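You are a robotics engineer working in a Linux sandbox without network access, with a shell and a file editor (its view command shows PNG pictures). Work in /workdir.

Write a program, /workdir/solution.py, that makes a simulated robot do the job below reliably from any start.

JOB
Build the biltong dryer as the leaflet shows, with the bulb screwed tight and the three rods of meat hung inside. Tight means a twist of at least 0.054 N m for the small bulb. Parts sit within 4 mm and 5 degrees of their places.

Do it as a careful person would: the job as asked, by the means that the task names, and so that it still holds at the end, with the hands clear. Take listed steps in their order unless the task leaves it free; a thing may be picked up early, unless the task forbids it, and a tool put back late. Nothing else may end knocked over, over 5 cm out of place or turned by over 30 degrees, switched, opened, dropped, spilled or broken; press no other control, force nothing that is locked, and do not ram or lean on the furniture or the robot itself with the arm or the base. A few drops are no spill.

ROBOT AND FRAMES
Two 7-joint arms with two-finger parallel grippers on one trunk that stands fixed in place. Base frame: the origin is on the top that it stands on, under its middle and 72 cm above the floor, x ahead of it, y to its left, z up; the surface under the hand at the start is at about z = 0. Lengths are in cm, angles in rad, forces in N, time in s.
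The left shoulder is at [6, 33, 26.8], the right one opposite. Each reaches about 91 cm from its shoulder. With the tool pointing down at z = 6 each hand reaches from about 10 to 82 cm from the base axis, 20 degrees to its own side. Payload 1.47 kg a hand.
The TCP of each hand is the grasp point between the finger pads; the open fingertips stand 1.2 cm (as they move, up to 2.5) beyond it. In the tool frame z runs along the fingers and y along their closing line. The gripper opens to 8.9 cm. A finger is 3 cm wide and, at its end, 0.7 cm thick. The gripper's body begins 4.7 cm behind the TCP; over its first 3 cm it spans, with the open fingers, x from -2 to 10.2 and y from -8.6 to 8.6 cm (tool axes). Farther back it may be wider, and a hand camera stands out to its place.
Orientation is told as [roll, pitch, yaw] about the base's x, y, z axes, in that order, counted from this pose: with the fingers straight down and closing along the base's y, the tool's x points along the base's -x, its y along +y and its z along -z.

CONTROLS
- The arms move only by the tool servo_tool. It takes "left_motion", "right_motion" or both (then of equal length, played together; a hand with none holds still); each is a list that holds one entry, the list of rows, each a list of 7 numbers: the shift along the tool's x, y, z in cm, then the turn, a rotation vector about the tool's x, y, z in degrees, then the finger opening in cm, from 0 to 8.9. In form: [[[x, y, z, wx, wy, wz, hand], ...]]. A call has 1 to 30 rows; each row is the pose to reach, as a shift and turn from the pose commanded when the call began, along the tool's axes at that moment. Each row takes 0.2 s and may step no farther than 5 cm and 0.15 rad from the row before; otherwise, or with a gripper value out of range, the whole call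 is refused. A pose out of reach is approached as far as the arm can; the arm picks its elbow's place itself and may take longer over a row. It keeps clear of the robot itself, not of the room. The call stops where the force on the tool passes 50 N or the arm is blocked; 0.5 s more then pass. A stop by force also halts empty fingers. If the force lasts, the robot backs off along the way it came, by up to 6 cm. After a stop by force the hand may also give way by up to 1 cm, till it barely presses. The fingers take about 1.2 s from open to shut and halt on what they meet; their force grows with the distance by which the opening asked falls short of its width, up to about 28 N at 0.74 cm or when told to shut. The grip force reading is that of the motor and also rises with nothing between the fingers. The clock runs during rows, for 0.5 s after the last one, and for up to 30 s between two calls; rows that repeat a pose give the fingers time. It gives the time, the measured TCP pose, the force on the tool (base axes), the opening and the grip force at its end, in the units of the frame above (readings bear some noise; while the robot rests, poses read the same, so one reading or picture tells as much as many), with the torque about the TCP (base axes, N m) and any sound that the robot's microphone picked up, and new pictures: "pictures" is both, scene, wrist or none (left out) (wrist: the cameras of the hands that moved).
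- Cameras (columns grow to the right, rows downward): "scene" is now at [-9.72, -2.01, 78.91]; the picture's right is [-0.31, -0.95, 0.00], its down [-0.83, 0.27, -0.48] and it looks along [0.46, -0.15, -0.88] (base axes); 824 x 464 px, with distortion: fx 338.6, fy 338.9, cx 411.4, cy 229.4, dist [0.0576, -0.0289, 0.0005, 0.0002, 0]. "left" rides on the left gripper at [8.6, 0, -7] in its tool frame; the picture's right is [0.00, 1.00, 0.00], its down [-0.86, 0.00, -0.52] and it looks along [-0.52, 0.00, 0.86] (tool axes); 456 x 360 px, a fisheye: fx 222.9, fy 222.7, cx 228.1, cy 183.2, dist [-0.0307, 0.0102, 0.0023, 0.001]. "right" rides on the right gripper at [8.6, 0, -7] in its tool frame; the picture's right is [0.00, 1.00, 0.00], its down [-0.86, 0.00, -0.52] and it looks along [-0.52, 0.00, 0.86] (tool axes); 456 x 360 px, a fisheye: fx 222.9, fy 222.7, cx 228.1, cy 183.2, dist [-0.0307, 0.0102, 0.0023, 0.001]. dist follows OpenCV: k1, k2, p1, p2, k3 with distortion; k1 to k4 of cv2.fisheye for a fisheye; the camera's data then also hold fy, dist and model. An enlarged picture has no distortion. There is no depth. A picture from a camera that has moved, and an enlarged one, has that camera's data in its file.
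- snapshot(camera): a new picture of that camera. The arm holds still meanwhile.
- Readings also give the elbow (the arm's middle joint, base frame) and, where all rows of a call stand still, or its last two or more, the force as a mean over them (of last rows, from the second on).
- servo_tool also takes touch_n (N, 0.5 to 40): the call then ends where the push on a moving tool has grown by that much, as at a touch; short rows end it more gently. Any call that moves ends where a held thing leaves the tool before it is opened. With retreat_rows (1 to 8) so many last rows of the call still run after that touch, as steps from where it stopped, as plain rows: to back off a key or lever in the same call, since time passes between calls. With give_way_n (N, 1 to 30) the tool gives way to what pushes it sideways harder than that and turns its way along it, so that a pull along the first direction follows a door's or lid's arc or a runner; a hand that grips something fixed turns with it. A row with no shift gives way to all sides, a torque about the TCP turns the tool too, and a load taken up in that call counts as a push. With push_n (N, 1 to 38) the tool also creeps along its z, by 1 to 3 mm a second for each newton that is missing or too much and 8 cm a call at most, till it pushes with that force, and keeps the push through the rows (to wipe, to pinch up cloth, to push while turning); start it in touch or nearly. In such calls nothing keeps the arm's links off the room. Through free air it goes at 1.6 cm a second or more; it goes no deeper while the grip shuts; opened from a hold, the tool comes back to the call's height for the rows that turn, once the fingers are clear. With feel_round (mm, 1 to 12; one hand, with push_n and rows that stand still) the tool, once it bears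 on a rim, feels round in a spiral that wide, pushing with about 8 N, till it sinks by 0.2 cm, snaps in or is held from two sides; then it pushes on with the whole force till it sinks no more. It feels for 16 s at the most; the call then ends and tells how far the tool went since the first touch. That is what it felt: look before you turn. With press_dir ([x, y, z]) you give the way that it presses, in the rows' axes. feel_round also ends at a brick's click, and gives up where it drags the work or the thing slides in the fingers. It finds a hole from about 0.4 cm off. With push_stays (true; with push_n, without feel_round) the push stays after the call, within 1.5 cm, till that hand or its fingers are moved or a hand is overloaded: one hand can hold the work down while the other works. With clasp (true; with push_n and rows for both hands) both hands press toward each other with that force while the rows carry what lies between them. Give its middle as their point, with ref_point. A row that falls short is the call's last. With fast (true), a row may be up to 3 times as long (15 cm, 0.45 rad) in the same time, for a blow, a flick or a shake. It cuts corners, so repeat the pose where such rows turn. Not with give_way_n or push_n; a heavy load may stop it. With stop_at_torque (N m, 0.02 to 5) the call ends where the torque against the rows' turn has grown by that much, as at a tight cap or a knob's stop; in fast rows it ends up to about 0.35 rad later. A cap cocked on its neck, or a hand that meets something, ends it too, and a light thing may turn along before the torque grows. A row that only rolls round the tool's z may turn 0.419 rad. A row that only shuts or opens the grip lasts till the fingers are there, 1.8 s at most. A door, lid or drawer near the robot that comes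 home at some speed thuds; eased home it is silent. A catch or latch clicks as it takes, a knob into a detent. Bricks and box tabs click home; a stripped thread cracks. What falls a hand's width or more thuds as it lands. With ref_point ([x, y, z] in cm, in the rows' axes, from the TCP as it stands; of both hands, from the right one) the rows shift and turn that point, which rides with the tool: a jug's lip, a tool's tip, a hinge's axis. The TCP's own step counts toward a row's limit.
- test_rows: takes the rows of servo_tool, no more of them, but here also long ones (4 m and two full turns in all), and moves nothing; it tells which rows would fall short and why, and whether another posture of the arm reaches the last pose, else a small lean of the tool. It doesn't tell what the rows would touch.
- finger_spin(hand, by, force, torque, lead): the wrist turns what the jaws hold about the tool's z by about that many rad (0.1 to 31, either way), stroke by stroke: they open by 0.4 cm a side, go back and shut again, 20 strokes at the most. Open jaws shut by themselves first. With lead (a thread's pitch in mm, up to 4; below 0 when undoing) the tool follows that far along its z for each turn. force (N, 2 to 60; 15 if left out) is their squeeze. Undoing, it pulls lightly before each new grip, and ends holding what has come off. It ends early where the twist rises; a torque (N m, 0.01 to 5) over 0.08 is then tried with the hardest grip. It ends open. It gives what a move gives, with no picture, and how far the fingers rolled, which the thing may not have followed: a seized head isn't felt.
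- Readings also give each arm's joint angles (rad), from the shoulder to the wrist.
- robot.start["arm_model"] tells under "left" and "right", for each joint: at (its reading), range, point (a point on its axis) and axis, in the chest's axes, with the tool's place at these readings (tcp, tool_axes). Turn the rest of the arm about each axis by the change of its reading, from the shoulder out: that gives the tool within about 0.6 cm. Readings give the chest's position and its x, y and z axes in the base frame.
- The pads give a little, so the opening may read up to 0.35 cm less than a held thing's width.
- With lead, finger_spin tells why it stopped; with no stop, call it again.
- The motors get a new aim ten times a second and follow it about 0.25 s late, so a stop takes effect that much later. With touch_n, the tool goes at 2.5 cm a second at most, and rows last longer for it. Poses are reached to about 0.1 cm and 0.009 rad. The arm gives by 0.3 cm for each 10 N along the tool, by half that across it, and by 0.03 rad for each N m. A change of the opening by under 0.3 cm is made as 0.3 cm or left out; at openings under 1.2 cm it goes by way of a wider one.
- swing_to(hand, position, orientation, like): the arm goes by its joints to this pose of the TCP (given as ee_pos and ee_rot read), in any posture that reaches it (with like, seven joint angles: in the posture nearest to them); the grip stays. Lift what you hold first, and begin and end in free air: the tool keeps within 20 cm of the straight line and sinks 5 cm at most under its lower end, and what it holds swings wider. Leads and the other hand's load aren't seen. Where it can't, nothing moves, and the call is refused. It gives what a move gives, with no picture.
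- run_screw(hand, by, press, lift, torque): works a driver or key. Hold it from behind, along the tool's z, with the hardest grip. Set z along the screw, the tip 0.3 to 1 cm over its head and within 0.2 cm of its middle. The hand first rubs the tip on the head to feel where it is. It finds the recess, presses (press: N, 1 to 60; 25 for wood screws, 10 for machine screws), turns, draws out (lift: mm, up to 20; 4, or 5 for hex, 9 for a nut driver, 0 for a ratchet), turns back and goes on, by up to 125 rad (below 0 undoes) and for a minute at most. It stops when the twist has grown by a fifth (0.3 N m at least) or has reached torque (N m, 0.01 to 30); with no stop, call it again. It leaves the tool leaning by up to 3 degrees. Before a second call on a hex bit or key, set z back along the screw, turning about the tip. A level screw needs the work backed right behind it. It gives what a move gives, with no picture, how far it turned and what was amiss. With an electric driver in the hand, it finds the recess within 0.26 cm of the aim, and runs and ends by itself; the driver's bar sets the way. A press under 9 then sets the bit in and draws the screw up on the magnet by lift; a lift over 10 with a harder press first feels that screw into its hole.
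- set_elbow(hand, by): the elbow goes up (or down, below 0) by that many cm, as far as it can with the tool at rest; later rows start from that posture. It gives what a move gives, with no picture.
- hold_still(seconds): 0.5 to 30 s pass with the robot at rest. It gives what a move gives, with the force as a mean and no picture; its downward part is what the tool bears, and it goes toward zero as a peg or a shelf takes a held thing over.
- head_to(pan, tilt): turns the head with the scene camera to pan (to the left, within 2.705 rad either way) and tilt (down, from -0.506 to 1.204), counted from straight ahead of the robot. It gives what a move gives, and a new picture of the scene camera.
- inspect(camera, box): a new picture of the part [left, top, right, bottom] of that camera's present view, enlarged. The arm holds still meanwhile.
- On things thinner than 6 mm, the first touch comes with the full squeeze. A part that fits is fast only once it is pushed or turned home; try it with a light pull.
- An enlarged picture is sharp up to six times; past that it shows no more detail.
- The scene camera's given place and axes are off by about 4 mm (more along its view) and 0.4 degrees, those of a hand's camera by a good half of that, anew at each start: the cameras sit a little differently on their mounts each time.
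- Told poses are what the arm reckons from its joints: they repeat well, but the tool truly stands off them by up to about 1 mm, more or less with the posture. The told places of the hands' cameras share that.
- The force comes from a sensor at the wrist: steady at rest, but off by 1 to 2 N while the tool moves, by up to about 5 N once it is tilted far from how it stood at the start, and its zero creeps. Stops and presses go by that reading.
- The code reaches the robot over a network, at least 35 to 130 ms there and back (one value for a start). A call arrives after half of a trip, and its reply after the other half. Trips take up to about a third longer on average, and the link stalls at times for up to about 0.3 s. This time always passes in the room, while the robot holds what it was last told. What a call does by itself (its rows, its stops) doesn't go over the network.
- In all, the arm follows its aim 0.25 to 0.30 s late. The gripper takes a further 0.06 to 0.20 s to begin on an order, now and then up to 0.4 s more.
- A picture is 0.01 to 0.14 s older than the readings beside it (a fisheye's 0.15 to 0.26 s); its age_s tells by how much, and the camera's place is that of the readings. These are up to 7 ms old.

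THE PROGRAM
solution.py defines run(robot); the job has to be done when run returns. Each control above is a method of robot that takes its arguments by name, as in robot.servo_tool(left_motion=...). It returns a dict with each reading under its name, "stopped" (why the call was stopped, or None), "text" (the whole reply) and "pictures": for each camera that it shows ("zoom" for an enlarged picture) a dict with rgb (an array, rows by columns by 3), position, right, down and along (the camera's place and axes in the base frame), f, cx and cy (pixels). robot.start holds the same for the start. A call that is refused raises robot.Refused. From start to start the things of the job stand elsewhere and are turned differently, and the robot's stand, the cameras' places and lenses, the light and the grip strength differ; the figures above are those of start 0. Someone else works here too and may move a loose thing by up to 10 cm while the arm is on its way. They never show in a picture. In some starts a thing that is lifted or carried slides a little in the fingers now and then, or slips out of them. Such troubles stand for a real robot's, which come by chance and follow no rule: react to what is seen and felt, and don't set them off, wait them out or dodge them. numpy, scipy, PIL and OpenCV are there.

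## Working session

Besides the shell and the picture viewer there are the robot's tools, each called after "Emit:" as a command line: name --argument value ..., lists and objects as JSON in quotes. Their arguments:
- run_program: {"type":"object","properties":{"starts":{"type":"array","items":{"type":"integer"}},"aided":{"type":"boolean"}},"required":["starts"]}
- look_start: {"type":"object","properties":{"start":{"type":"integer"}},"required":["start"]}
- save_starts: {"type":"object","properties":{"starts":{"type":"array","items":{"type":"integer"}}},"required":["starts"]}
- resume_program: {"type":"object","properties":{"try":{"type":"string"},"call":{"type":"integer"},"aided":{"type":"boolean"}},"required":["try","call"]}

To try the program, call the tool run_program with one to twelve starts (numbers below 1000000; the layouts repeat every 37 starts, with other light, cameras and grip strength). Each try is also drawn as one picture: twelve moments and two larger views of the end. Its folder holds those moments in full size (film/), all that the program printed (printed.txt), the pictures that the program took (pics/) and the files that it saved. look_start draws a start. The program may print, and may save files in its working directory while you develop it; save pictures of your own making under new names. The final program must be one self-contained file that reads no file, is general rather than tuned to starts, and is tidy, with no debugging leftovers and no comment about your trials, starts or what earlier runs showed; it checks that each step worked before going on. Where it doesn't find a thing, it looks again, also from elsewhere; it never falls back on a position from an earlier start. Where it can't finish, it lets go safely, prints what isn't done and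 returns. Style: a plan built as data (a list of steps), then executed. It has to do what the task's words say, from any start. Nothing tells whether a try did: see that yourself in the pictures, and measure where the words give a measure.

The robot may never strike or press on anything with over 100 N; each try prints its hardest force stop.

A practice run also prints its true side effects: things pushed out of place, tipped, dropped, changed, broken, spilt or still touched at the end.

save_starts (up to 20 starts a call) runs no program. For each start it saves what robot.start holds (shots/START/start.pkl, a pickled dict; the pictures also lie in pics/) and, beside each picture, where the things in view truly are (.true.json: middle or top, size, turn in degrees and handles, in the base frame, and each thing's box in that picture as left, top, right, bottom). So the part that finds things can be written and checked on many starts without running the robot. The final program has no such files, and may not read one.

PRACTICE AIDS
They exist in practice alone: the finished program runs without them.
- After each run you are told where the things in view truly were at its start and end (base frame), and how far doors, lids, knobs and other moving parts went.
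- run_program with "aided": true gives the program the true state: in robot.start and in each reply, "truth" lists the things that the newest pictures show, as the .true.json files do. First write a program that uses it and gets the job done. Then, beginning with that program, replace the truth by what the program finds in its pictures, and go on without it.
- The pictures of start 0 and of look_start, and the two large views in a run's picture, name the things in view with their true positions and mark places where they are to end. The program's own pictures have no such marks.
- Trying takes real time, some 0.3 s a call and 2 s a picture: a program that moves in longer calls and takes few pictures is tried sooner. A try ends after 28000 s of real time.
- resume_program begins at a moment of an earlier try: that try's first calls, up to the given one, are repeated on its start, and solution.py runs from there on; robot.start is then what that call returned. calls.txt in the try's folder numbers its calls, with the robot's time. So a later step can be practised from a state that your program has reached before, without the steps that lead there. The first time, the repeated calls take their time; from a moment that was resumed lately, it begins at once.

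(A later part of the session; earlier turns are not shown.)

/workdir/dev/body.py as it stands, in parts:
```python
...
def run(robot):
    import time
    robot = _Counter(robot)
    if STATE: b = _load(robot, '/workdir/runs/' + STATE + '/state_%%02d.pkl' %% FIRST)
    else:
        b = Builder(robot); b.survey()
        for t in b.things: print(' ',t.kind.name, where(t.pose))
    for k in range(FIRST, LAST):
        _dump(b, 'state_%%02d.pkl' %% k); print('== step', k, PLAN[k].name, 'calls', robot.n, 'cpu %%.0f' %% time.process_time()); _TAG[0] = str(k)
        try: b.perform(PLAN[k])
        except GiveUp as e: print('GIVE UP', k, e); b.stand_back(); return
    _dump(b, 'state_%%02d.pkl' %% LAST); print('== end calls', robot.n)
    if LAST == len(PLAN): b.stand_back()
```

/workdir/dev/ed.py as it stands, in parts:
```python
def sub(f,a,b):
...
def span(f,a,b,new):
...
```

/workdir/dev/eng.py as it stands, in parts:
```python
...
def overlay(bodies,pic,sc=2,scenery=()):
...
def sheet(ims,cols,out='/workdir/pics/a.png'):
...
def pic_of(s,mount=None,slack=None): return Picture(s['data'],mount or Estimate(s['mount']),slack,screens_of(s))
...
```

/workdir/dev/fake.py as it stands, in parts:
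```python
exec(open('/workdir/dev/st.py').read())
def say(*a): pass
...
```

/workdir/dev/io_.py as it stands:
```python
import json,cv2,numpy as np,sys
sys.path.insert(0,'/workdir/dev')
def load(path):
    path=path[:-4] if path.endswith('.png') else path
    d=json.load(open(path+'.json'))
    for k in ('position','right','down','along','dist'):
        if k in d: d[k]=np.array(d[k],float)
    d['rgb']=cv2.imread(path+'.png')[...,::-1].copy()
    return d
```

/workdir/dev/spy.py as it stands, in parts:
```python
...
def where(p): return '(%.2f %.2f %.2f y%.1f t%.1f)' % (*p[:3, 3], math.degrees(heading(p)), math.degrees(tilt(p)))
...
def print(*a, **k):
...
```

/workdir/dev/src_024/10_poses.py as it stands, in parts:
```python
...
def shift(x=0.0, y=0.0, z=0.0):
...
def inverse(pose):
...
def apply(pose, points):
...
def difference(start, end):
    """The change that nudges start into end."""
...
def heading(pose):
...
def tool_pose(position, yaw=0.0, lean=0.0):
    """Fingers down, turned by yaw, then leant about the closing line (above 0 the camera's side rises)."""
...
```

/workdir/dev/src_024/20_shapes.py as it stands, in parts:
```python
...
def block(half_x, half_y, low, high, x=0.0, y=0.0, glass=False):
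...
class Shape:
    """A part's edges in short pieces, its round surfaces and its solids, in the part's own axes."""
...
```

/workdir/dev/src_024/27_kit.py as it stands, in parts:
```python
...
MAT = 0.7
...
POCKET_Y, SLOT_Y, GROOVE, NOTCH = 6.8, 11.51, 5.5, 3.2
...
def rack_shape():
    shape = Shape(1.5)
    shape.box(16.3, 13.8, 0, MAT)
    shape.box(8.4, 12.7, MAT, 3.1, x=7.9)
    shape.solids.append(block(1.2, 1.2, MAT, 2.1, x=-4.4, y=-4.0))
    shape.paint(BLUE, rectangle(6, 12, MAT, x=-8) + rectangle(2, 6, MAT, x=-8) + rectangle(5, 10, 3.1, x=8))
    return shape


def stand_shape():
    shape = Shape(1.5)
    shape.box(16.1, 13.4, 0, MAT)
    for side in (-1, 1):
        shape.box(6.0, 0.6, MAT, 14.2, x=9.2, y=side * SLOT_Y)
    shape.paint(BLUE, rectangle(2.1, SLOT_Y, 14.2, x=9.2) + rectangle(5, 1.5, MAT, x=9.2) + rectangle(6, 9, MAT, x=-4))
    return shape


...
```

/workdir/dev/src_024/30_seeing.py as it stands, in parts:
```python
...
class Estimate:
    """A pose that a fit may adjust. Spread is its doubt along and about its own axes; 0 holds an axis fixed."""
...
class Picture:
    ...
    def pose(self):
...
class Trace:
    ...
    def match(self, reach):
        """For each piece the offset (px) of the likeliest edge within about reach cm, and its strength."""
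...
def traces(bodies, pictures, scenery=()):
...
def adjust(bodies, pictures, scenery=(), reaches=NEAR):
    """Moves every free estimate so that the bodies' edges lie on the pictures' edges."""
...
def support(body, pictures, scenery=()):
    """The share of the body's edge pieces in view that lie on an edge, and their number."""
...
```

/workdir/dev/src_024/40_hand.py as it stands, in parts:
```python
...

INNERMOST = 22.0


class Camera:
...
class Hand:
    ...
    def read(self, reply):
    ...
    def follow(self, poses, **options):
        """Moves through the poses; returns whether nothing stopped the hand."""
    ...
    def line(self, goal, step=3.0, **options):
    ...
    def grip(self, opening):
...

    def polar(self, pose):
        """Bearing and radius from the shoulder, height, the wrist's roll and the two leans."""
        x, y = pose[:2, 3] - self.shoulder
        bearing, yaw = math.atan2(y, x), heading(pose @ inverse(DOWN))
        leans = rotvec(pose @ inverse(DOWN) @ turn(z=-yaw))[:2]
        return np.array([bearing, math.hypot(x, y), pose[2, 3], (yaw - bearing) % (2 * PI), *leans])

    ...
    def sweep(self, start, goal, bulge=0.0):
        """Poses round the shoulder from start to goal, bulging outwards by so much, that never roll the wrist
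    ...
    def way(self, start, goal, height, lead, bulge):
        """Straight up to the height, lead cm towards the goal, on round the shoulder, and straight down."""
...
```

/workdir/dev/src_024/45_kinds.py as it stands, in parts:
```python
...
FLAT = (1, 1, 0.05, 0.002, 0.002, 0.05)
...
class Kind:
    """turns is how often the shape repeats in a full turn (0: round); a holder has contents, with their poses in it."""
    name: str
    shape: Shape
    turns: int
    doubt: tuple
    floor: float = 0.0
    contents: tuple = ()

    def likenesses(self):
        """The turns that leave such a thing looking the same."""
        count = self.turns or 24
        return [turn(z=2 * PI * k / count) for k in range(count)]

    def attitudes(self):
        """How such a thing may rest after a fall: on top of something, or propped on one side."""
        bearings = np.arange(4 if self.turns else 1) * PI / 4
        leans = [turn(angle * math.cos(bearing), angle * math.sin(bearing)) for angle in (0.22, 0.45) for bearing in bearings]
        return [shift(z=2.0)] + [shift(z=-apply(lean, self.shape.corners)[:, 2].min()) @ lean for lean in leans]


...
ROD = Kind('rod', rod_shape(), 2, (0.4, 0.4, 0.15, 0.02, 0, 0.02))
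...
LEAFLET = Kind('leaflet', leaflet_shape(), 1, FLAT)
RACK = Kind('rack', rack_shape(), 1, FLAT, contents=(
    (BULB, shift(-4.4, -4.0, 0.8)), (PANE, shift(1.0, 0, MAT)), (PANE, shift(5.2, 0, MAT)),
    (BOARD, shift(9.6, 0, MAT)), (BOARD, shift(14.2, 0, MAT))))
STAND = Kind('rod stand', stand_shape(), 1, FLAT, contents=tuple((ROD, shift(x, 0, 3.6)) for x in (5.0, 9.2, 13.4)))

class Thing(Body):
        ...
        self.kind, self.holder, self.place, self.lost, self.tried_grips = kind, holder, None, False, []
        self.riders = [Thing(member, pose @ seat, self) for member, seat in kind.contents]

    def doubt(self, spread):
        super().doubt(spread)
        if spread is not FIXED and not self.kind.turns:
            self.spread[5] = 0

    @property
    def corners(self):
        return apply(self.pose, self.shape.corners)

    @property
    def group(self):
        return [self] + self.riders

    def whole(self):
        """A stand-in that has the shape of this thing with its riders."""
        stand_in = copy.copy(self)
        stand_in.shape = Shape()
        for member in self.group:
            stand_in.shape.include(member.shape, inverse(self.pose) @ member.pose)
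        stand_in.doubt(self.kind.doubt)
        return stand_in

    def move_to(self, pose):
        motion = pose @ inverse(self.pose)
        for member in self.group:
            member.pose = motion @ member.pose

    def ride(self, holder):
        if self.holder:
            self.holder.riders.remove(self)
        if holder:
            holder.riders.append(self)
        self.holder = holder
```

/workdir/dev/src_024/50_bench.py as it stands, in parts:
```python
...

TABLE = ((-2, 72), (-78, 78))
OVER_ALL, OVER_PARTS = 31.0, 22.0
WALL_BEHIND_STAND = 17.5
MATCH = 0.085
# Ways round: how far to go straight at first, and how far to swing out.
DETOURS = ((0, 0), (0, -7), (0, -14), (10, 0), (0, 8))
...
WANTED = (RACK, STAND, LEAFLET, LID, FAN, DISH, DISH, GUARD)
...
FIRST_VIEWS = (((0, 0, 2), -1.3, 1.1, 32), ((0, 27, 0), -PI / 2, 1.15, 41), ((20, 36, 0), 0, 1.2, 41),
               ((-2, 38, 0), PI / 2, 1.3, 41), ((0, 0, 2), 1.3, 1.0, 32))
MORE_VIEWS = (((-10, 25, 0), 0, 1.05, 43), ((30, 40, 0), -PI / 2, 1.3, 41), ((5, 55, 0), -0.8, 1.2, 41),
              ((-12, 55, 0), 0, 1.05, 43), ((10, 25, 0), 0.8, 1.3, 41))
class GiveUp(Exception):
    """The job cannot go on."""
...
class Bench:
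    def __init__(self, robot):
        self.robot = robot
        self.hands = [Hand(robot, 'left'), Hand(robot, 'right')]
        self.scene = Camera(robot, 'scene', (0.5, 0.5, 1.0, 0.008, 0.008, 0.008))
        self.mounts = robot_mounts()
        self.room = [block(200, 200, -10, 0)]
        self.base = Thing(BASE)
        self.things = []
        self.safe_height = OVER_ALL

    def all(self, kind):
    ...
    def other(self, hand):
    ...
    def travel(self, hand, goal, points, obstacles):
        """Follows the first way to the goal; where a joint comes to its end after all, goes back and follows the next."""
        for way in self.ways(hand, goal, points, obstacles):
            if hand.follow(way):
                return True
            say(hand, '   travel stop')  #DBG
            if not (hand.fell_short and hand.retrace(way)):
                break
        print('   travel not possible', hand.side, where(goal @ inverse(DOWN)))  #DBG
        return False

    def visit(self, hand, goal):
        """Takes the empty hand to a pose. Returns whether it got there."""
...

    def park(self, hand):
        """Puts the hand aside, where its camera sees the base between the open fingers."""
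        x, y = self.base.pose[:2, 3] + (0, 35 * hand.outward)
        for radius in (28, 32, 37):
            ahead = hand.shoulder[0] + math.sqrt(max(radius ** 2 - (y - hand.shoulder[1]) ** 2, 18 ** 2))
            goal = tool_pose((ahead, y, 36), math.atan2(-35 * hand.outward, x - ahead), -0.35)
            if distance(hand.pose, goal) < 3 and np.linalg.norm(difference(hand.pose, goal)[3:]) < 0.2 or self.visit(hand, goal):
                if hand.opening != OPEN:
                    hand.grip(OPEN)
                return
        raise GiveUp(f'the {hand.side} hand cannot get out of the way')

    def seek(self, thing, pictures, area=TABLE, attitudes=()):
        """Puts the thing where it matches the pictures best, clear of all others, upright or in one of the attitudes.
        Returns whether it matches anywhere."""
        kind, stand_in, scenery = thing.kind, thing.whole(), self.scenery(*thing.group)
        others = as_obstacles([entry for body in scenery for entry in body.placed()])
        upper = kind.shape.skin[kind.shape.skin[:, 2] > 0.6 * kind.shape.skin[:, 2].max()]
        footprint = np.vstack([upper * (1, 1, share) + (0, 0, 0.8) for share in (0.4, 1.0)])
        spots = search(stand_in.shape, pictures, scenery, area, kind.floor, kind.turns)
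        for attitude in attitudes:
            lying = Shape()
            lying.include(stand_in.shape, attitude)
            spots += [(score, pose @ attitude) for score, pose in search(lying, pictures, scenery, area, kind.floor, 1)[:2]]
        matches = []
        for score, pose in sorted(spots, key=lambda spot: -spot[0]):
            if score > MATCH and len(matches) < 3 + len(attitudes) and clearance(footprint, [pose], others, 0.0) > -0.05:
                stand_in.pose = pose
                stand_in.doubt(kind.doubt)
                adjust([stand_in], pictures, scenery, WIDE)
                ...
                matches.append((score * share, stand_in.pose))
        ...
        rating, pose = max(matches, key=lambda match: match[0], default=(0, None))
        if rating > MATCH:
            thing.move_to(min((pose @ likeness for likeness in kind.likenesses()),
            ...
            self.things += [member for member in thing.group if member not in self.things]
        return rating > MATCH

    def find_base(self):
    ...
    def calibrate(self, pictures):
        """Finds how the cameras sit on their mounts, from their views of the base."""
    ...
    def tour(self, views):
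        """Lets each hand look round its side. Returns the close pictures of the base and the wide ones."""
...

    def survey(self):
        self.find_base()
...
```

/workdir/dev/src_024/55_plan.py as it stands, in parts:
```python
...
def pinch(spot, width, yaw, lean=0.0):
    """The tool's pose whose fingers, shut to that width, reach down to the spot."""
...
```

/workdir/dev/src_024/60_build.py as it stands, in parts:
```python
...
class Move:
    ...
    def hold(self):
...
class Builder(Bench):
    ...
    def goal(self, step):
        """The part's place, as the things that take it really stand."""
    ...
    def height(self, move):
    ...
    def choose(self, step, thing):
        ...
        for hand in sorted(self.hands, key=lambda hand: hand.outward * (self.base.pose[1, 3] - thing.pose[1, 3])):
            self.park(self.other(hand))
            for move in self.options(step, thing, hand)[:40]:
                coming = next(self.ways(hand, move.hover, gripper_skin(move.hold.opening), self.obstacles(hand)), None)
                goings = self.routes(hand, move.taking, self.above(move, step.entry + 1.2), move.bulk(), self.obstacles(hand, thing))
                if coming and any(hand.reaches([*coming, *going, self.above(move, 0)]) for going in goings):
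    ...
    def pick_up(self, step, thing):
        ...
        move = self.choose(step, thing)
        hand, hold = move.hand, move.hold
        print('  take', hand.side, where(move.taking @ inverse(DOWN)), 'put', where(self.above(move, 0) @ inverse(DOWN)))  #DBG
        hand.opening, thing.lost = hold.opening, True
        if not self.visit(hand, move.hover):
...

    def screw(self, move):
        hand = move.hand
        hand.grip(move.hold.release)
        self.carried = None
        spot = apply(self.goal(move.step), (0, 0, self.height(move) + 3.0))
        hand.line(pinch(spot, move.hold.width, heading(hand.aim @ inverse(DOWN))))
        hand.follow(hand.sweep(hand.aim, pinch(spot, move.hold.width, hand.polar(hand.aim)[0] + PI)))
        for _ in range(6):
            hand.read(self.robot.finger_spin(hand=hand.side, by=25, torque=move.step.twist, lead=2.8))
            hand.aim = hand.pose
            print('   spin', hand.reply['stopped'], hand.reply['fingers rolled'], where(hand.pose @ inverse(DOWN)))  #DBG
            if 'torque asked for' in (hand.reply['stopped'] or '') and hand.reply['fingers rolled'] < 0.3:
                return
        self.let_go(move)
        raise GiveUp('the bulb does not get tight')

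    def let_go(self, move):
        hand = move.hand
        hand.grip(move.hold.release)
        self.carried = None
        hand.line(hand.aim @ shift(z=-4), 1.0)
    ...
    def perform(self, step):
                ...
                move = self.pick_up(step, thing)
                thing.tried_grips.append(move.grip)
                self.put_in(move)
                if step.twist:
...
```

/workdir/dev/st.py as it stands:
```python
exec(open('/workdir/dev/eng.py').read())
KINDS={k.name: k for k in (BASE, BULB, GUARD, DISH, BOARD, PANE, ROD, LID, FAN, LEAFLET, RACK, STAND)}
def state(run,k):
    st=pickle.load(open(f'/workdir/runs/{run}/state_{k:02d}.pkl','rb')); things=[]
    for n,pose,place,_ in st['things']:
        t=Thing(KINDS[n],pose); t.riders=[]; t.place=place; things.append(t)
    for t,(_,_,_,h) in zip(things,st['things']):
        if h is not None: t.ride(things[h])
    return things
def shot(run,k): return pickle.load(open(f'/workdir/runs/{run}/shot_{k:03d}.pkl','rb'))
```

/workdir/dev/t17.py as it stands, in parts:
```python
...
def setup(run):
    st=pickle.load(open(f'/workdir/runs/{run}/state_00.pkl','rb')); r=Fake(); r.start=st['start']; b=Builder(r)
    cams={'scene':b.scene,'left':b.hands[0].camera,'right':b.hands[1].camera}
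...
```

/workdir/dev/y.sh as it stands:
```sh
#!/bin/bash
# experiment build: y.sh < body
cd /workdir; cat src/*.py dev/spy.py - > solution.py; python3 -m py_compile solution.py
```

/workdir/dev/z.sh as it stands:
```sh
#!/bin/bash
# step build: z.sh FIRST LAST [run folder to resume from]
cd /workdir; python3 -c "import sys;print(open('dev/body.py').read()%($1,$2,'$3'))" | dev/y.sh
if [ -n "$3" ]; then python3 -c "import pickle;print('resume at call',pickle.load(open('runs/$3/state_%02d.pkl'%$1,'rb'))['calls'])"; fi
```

```bash
cd /workdir && sed -n 1,32p dev/eng.py && dev/z.sh 0 13 && cat > /tmp/t.py <<'E'
exec(open('/workdir/dev/st.py').read())
run='024_start28'; th=state(run,0); st=pickle.load(open(f'/workdir/runs/{run}/state_00.pkl','rb'))
stand=[t for t in th if t.kind is STAND][0]; w=stand.whole(); sc=[t for t in th if t not in stand.group]
ims=[]
for k in range(1,16):
    s=shot(run,k); m=st['mounts'][['scene','left','right'].index(s['camera'])]
    p=pic_of(s,Estimate(m)); sh,n=support(w,[p],sc)
    print(k,s['camera'],s['data'].get('model'),'%.2f'%sh,n)
    if n>100 and s['camera']=='right' and s['data'].get('model')=='fisheye': ims.append(overlay([w],p,2,sc)); ims.append(cv2.resize(s['data']['rgb'][...,::-1],None,fx=2,fy=2,interpolation=cv2.INTER_CUBIC))
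sheet(ims[:4],2)
E
python3 /tmp/t.py
```

```text
import sys,glob,json
sys.path.insert(0,'/workdir/dev')
from io_ import load
for f in sorted(glob.glob('/workdir/src/*.py')): exec(compile(open(f).read(),f,'exec'))
np.set_printoptions(precision=3,suppress=True,linewidth=160)
def overlay(bodies,pic,sc=2,scenery=()):
    im=cv2.resize(pic.rgb.astype(np.uint8)[...,::-1],None,fx=sc,fy=sc,interpolation=cv2.INTER_CUBIC)
    for t in traces(bodies,[pic],scenery):
        o,s,_=t.match(0.)
        for p,sp,oo,ss,n in zip(t.pixels,t.span,o,s,t.noise):
            col=(0,255,0) if abs(oo)<1.6*n and ss>.35 else (0,0,255)
            a,b=[tuple(int(v) for v in (((p+k*sp)+.5)*sc-.5)*16) for k in(-.25,.25)]
            cv2.line(im,a,b,col,1,cv2.LINE_AA,4)
    return im
def outline(im,pic,placed,sc,col=(0,255,255)):
    for pose,s in placed:
        P=apply(pose,s.facets.reshape(-1,3))
        if (apply(inverse(pic.pose),P)[:,2]<.5).any(): continue
        px=((pic.project(P)+.5)*sc-.5)
        cv2.polylines(im,[cv2.convexHull(np.clip(px,-5000,5000).astype(np.int32))],True,col,1,cv2.LINE_AA)
    return im
def sheet(ims,cols,out='/workdir/pics/a.png'):
    h=max(i.shape[0] for i in ims);w=max(i.shape[1] for i in ims);rows=(len(ims)+cols-1)//cols
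    M=np.zeros((rows*h,cols*w,3),np.uint8)
    for k,i in enumerate(ims): M[k//cols*h:k//cols*h+i.shape[0],k%cols*w:k%cols*w+i.shape[1]]=i
    cv2.imwrite(out,M)
import pickle
def shots(run):
    out=[]
    for f in sorted(glob.glob(f'/workdir/runs/{run}/shot_*.pkl')): out.append(pickle.load(open(f,'rb')))
    return out
def screens_of(s): return [(a,Solid(b)) for a,b in s['screens']] if 'screens' in s else [(p,so) for p,w in s['hands'].values() for so in gripper_solids(round(float(np.clip(w,0,OPEN)),1))]
1 scene radial 0.57 346
2 left None 0.00 0
3 left fisheye 0.00 0
4 left fisheye 0.28 25
5 left fisheye 0.37 38
6 left None 0.00 0
7 left None 0.00 0
8 right None 0.00 0
9 right fisheye 0.50 268
10 right fisheye 0.44 368
11 right fisheye 0.43 342
12 right None 0.00 0
13 right None 0.00 0
14 scene None 0.00 0
15 scene radial 0.56 357
```

View /workdir/pics/a.png

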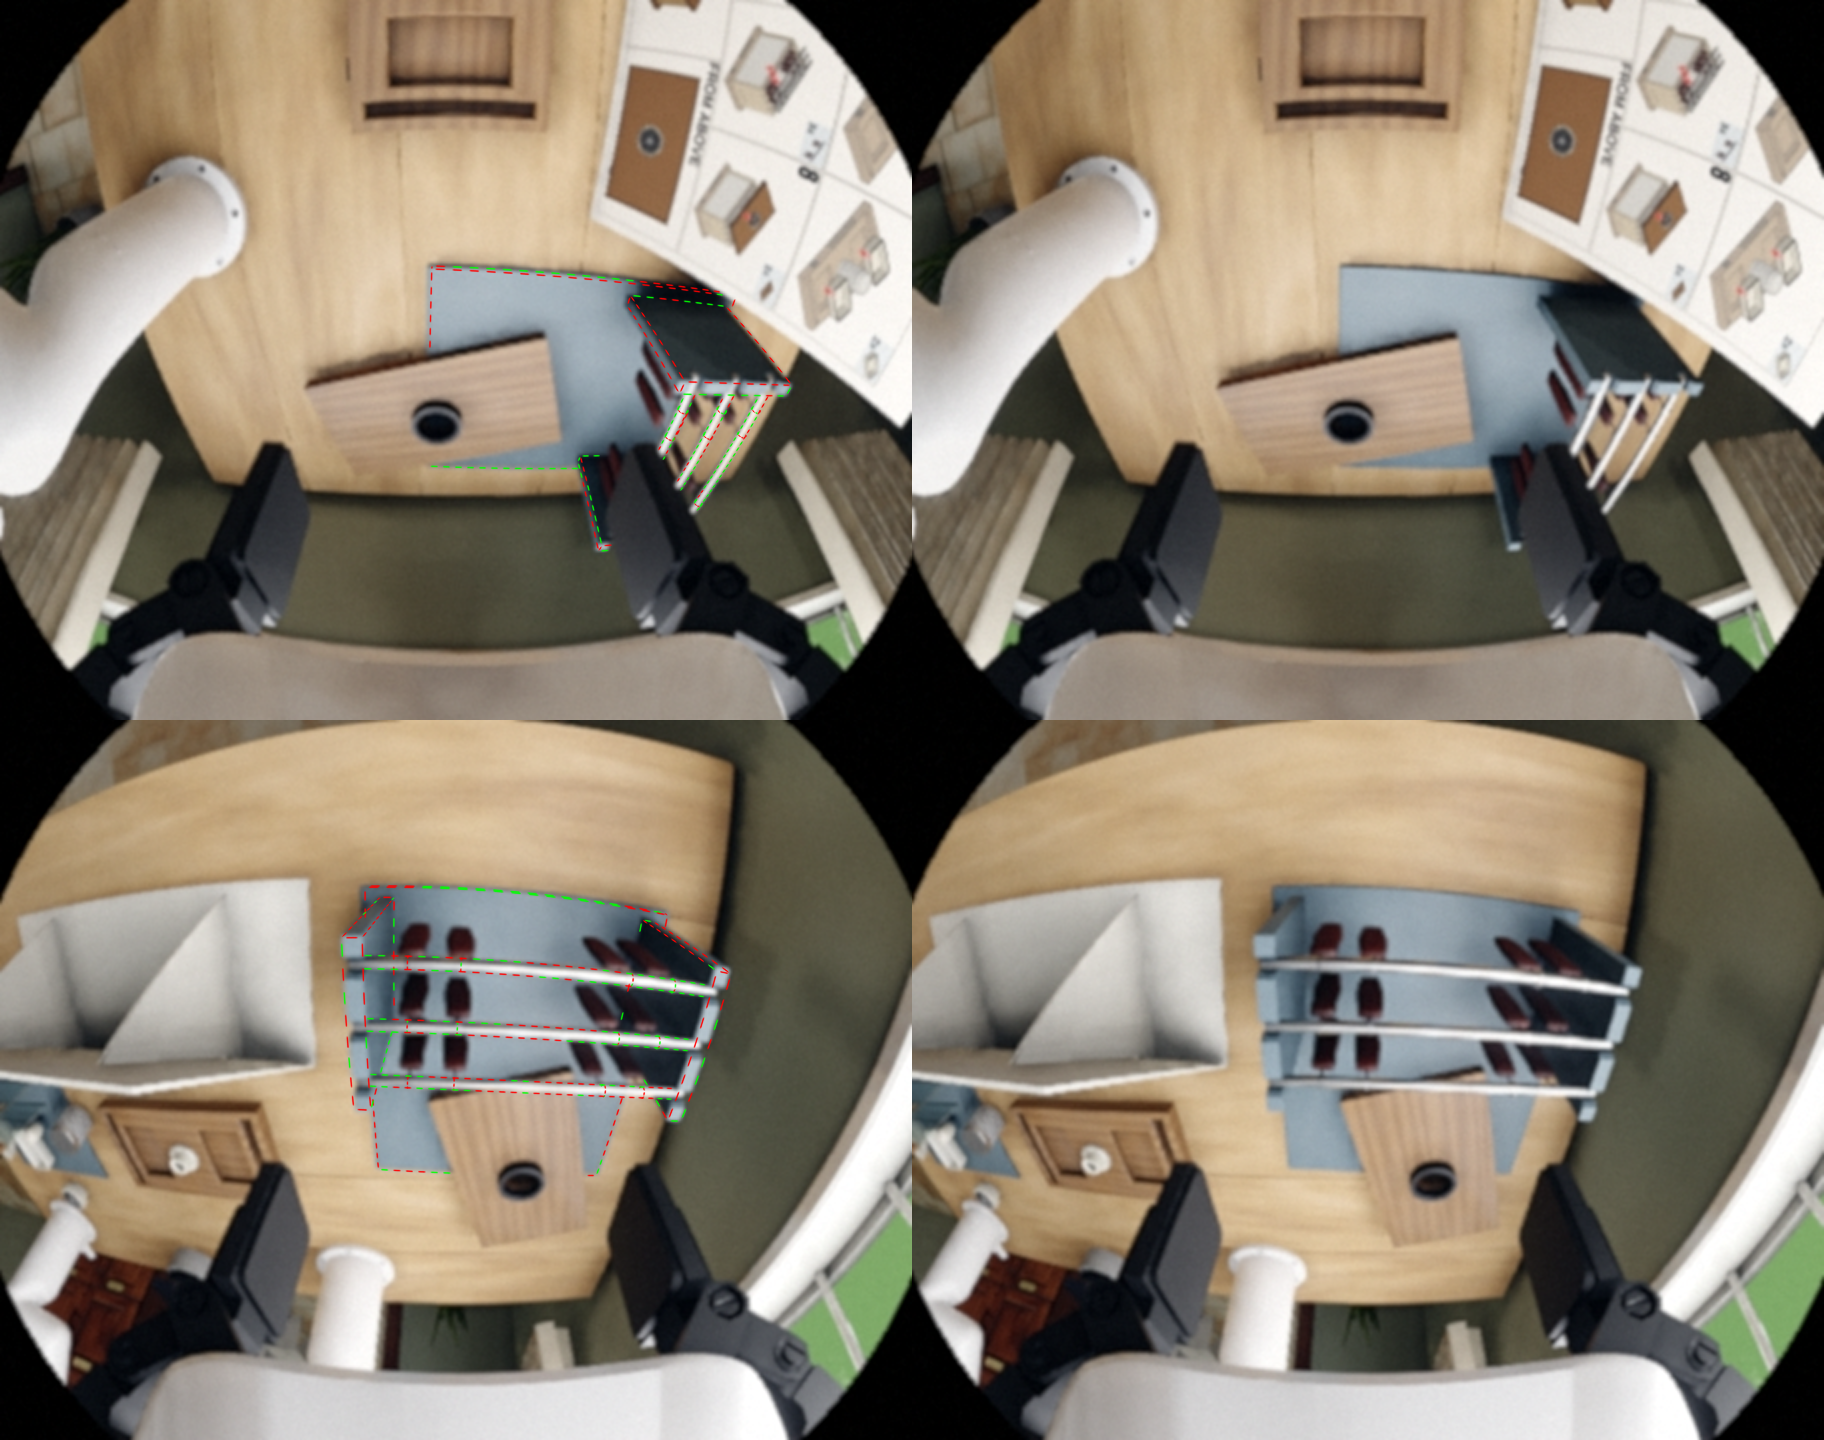

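```bash
cd /workdir && cat > dev/t21.py <<'E'
exec(open('/workdir/dev/st.py').read())
which=sys.argv[1]
runs=['024_start28','024_start33','024_start13','024_start26','024_start31']
def stand(p):
    s=Shape(1.5); s.box(p[0],p[1],0,p[2],x=p[8])
    for side in (-1,1): s.box(p[3],p[4],p[2],p[5],x=p[6],y=side*p[7])
    return s
def rack(p):
    s=Shape(1.5); s.box(p[0],p[1],0,p[2],x=p[7]); s.box(p[3],p[4],p[2],p[5],x=p[6]); s.solids.append(block(1.2, 1.2, MAT, 2.1, x=-4.4, y=-4.0)); return s
make,p,K={'stand':(stand,[16.1,13.4,.7,6.0,.6,14.2,9.2,11.51,0],STAND),'rack':(rack,[16.3,13.8,.7,8.4,12.7,3.1,7.9,0],RACK)}[which]
data=[]
for run in runs:
    th=state(run,0); st=pickle.load(open(f'/workdir/runs/{run}/state_00.pkl','rb')); t=[t for t in th if t.kind is K][0]
    pics=[]
    for k in range(1,16):
        s=shot(run,k)
        if s['data'].get('model'):
            pic=pic_of(s,Estimate(st['mounts'][['scene','left','right'].index(s['camera'])]))
            if support(t,[pic],[o for o in th if o is not t])[1]>50: pics.append(pic)
    data.append((t,pics[:4],[o for o in th if o not in t.group]))
def score(p,refit=False):
    sh=make(p); out=[]
    for t,pics,sc in data:
        t.shape=sh
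        if refit:
            w=t.whole(); adjust([w],pics,sc); t.move_to(w.pose)
        v=[]
        for tr in traces([t],pics,sc+t.riders):
            o,s,_=tr.match(0.); v+=list(s*np.exp(-.5*(o/tr.noise/1.2)**2))
        out.append(np.mean(v))
    return np.mean(out)
best=score(p,True); print(p,best)
for step in (.15,.15,.07):
    for i in range(len(p)):
        for d in (step,-step):
            while True:
                q=list(p); q[i]+=d; s=score(q)
                if s>best+5e-4: p,best=q,s
                else: break
    best=score(p,True); print(np.round(p,2),best,flush=True)
E
(python3 dev/t21.py stand > /tmp/a.txt &) ; timeout 550 python3 dev/t21.py rack; sleep 20; cat /tmp/a.txt
```

```text
[16.3, 13.8, 0.7, 8.4, 12.7, 3.1, 7.9, 0] 0.43721734357530495
[16.15 13.8   0.55  8.4  12.55  3.1   7.9   0.  ] 0.47914884769068306
[16.15 13.8   0.55  8.4  12.55  3.1   7.9   0.  ] 0.4816440099270668
[16.22 13.8   0.48  8.47 12.62  3.03  7.9   0.  ] 0.512995436670951
[16.1, 13.4, 0.7, 6.0, 0.6, 14.2, 9.2, 11.51, 0] 0.3926985793706452
[16.1  13.7   0.7   6.15  0.6  14.05  9.2  11.51  0.  ] 0.5001037800405234
[16.25 13.7   0.7   6.15  0.6  14.05  9.2  11.51 -0.15] 0.504848988609344
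[16.25 13.77  0.63  6.15  0.6  14.05  9.13 11.51 -0.15] 0.5172234137404482
```

```bash
cd /workdir && python3 - <<'E'
exec(open('dev/ed.py').read())
sub('27_kit.py',"""    shape.box(16.3, 13.8, 0, MAT)
    shape.box(8.4, 12.7, MAT, 3.1, x=7.9)""","""    shape.box(16.2, 13.8, 0, MAT - 0.15)
    shape.box(8.45, 12.6, MAT - 0.15, 3.05, x=7.9)""")
sub('27_kit.py',"""    shape.box(16.1, 13.4, 0, MAT)
    for side in (-1, 1):
        shape.box(6.0, 0.6, MAT, 14.2, x=9.2, y=side * SLOT_Y)""","""    shape.box(16.25, 13.75, 0, MAT - 0.1, x=-0.15)
    for side in (-1, 1):
        shape.box(6.15, 0.6, MAT - 0.1, 14.05, x=9.15, y=side * SLOT_Y)""")
sub('40_hand.py',"INNERMOST = 22.0\n","INNERMOST = 22.0\nWOUND = 1.0\n")
sub('40_hand.py',"""    def polar(self, pose):""",'''    @property
    def wound(self):
        """Whether the upper arm has turned so far about itself that the shoulder may come to its end."""
        return abs(self.joints[2]) > WOUND

    def raise_elbow(self):
        """Keeps the arm from winding up, as long as that can be done with the tool at rest."""
        if 0.4 < abs(self.joints[2]) < PI / 2:
            self.read(self.robot.set_elbow(hand=self.side, by=30))

    def swing(self, goal):
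        """Goes to the goal by the joints, into the arm's plain posture. The tool strays on the way. Returns whether it went."""
        bearing, _, _, roll, _, _ = self.polar(goal)
        plain = [-self.outward * bearing, -0.6, 0.0, 2.2, 0.0, 1.5, self.outward * (roll - PI)]
        angles = Rotation.from_matrix((goal @ inverse(DOWN))[:3, :3]).as_euler('xyz')
        print('   swing', self.side, self.joints)  #DBG
        try:
            self.read(self.robot.swing_to(hand=self.side, position=goal[:3, 3].tolist(), orientation=angles.tolist(),
                                          like=list(map(float, plain))))
        except self.robot.Refused:
            print('   swung not')  #DBG
            return False
        self.aim = self.pose
        print('   swung', self.joints, self.reply['stopped'])  #DBG
        return not self.reply['stopped']

    def polar(self, pose):''')
sub('50_bench.py',"""            if hand.follow(way):
                return True
""","""            if hand.follow(way):
                hand.raise_elbow()
                return True
""")
span('50_bench.py',"    def park(self, hand):","    def seek(",'''    def park(self, hand):
        """Puts the hand aside, high up, where its camera sees the base between the open fingers; unwinds the arm there."""
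        x, y = self.base.pose[:2, 3] + (0, 35 * hand.outward)
        aheads = [hand.shoulder[0] + math.sqrt(max(radius ** 2 - (y - hand.shoulder[1]) ** 2, 18 ** 2)) for radius in (28, 32, 37)]
        goals = [tool_pose((ahead, y, PARKED), math.atan2(-35 * hand.outward, x - ahead), -0.35) for ahead in aheads]
        there = any(np.linalg.norm(difference(hand.pose, goal) * (1, 1, 1, 15, 15, 15)) < 3 for goal in goals)
        if not (there or any(self.visit(hand, goal) for goal in goals)):
            hand.line(shift(z=max(0.0, PARKED - hand.aim[2, 3])) @ hand.aim)
            if hand.pose[2, 3] < OVER_ALL or not hand.swing(goals[0]):
                raise GiveUp(f'the {hand.side} hand cannot get out of the way')
        if hand.wound and hand.swing(hand.aim):
            hand.raise_elbow()
        if hand.opening != OPEN:
            hand.grip(OPEN)

''')
sub('50_bench.py',"OVER_ALL, OVER_PARTS = 31.0, 22.0\nWALL_BEHIND_STAND = 17.5\nMATCH = 0.085\n","PARKED, OVER_ALL, OVER_PARTS = 36.0, 31.0, 22.0\nWALL_BEHIND_STAND, WALL_BESIDE_BASE = 17.5, 53.0\n")
sub('50_bench.py',"if score > MATCH and","if score > kind.match and")
sub('50_bench.py',"        if rating > MATCH:","        if rating > kind.match:")
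sub('50_bench.py',"        return rating > MATCH","        return rating > kind.match")
span('50_bench.py',"    def survey(self):",None,'''    def fence(self):
        """Allows for a wall on the right, just beyond the things that stand there."""
        stands = self.all(STAND)
        wall = stands[0].pose[1, 3] - WALL_BEHIND_STAND if stands else self.base.pose[1, 3] - WALL_BESIDE_BASE
        wall = min(wall, *(thing.corners[:, 1].min() - 0.3 for thing in self.things))
        self.room = [TABLE_TOP, block(200, 10, 0, 100, y=wall - 10)]

    def survey(self):
        self.find_base()
        close, wide = self.tour(FIRST_VIEWS)
        self.calibrate(close)
        missing = [thing for thing in map(Thing, WANTED) if not self.seek(thing, wide)]
        self.fence()
        if missing:
            wide += self.tour(MORE_VIEWS)[1]
            for thing in missing:
                self.seek(thing, wide)
            self.fence()
        self.safe_height = 0.0 if all(map(self.all, (RACK, STAND, LEAFLET))) else OVER_ALL
''')
sub('50_bench.py',"self.room = [block(200, 200, -10, 0)]","self.room = [TABLE_TOP]")
sub('50_bench.py',"TABLE = ((-2, 72), (-78, 78))\n","TABLE = ((-2, 72), (-78, 78))\nTABLE_TOP = block(200, 200, -10, 0)\n")
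sub('45_kinds.py',"""    contents: tuple = ()
""","""    contents: tuple = ()
    match: float = 0.085
""")
sub('45_kinds.py','''(0: round); a holder has contents, with their poses in it."""''','''(0: round); a holder has contents, with their poses in it;
    match is the least rating at which such a thing counts as found."""''')
sub('45_kinds.py',"RACK = Kind('rack', rack_shape(), 1, FLAT, contents=(","RACK = Kind('rack', rack_shape(), 1, FLAT, match=0.07, contents=(")
sub('45_kinds.py',"STAND = Kind('rod stand', stand_shape(), 1, FLAT, contents=tuple((ROD, shift(x, 0, 3.6)) for x in (5.0, 9.2, 13.4)))","STAND = Kind('rod stand', stand_shape(), 1, FLAT, match=0.07, contents=tuple(\n    (ROD, shift(x, 0, 3.6)) for x in (5.0, 9.2, 13.4)))")
sub('60_build.py',"""            self.park(self.other(hand))
            for move in self.options""","""            self.park(self.other(hand))
            if hand.wound:
                self.park(hand)
            for move in self.options""")
sub('60_build.py',"""                thing.tried_grips.append(move.grip)
""","")
sub('60_build.py',"""        hand, hold = move.hand, move.hold
        print('  take'""","""        hand, hold = move.hand, move.hold
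        thing.tried_grips.append(move.grip)
        print('  take'""")
span('60_build.py',"    def screw(self, move):","    def let_go(",'''    def screw(self, move):
        """Turns the bulb about a turn at a time, setting the hand back on its axis in between."""
        hand = move.hand
        hand.grip(move.hold.release)
        self.carried = None
        spot = apply(self.goal(move.step), (0, 0, self.height(move) + 3.0))
        hand.line(pinch(spot, move.hold.width, heading(hand.aim @ inverse(DOWN))))
        hand.follow(hand.sweep(hand.aim, pinch(spot, move.hold.width, hand.polar(hand.aim)[0] + PI)))
        for _ in range(12):
            hand.raise_elbow()
            hand.line(tool_pose((*spot[:2], hand.aim[2, 3]), heading(hand.aim @ inverse(DOWN))))
            hand.read(self.robot.finger_spin(hand=hand.side, by=6.0, torque=move.step.twist, lead=2.8))
            hand.aim = hand.pose
            print('   spin', hand.reply['stopped'], hand.reply['fingers rolled'], where(hand.pose @ inverse(DOWN)), hand.joints, hand.reply['time_s'])  #DBG
            if 'torque asked for' in (hand.reply['stopped'] or '') and hand.reply['fingers rolled'] < 0.3:
                return
        self.let_go(move)
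        raise GiveUp('the bulb does not get tight')

''')
E
sed -i "s/    if LAST == len(PLAN): b.stand_back()/    if LAST == len(PLAN): b.stand_back()/; s/'cpu %%.0f' %% time.process_time())/'cpu %%.0f' %% time.process_time(), [h.joints[2] for h in b.hands])/" dev/body.py; dev/z.sh 0 13; rm -rf dev/src_028; cp -r src dev/src_028; grep -n "MATCH" src/*.py
```

```text
(no output)
```

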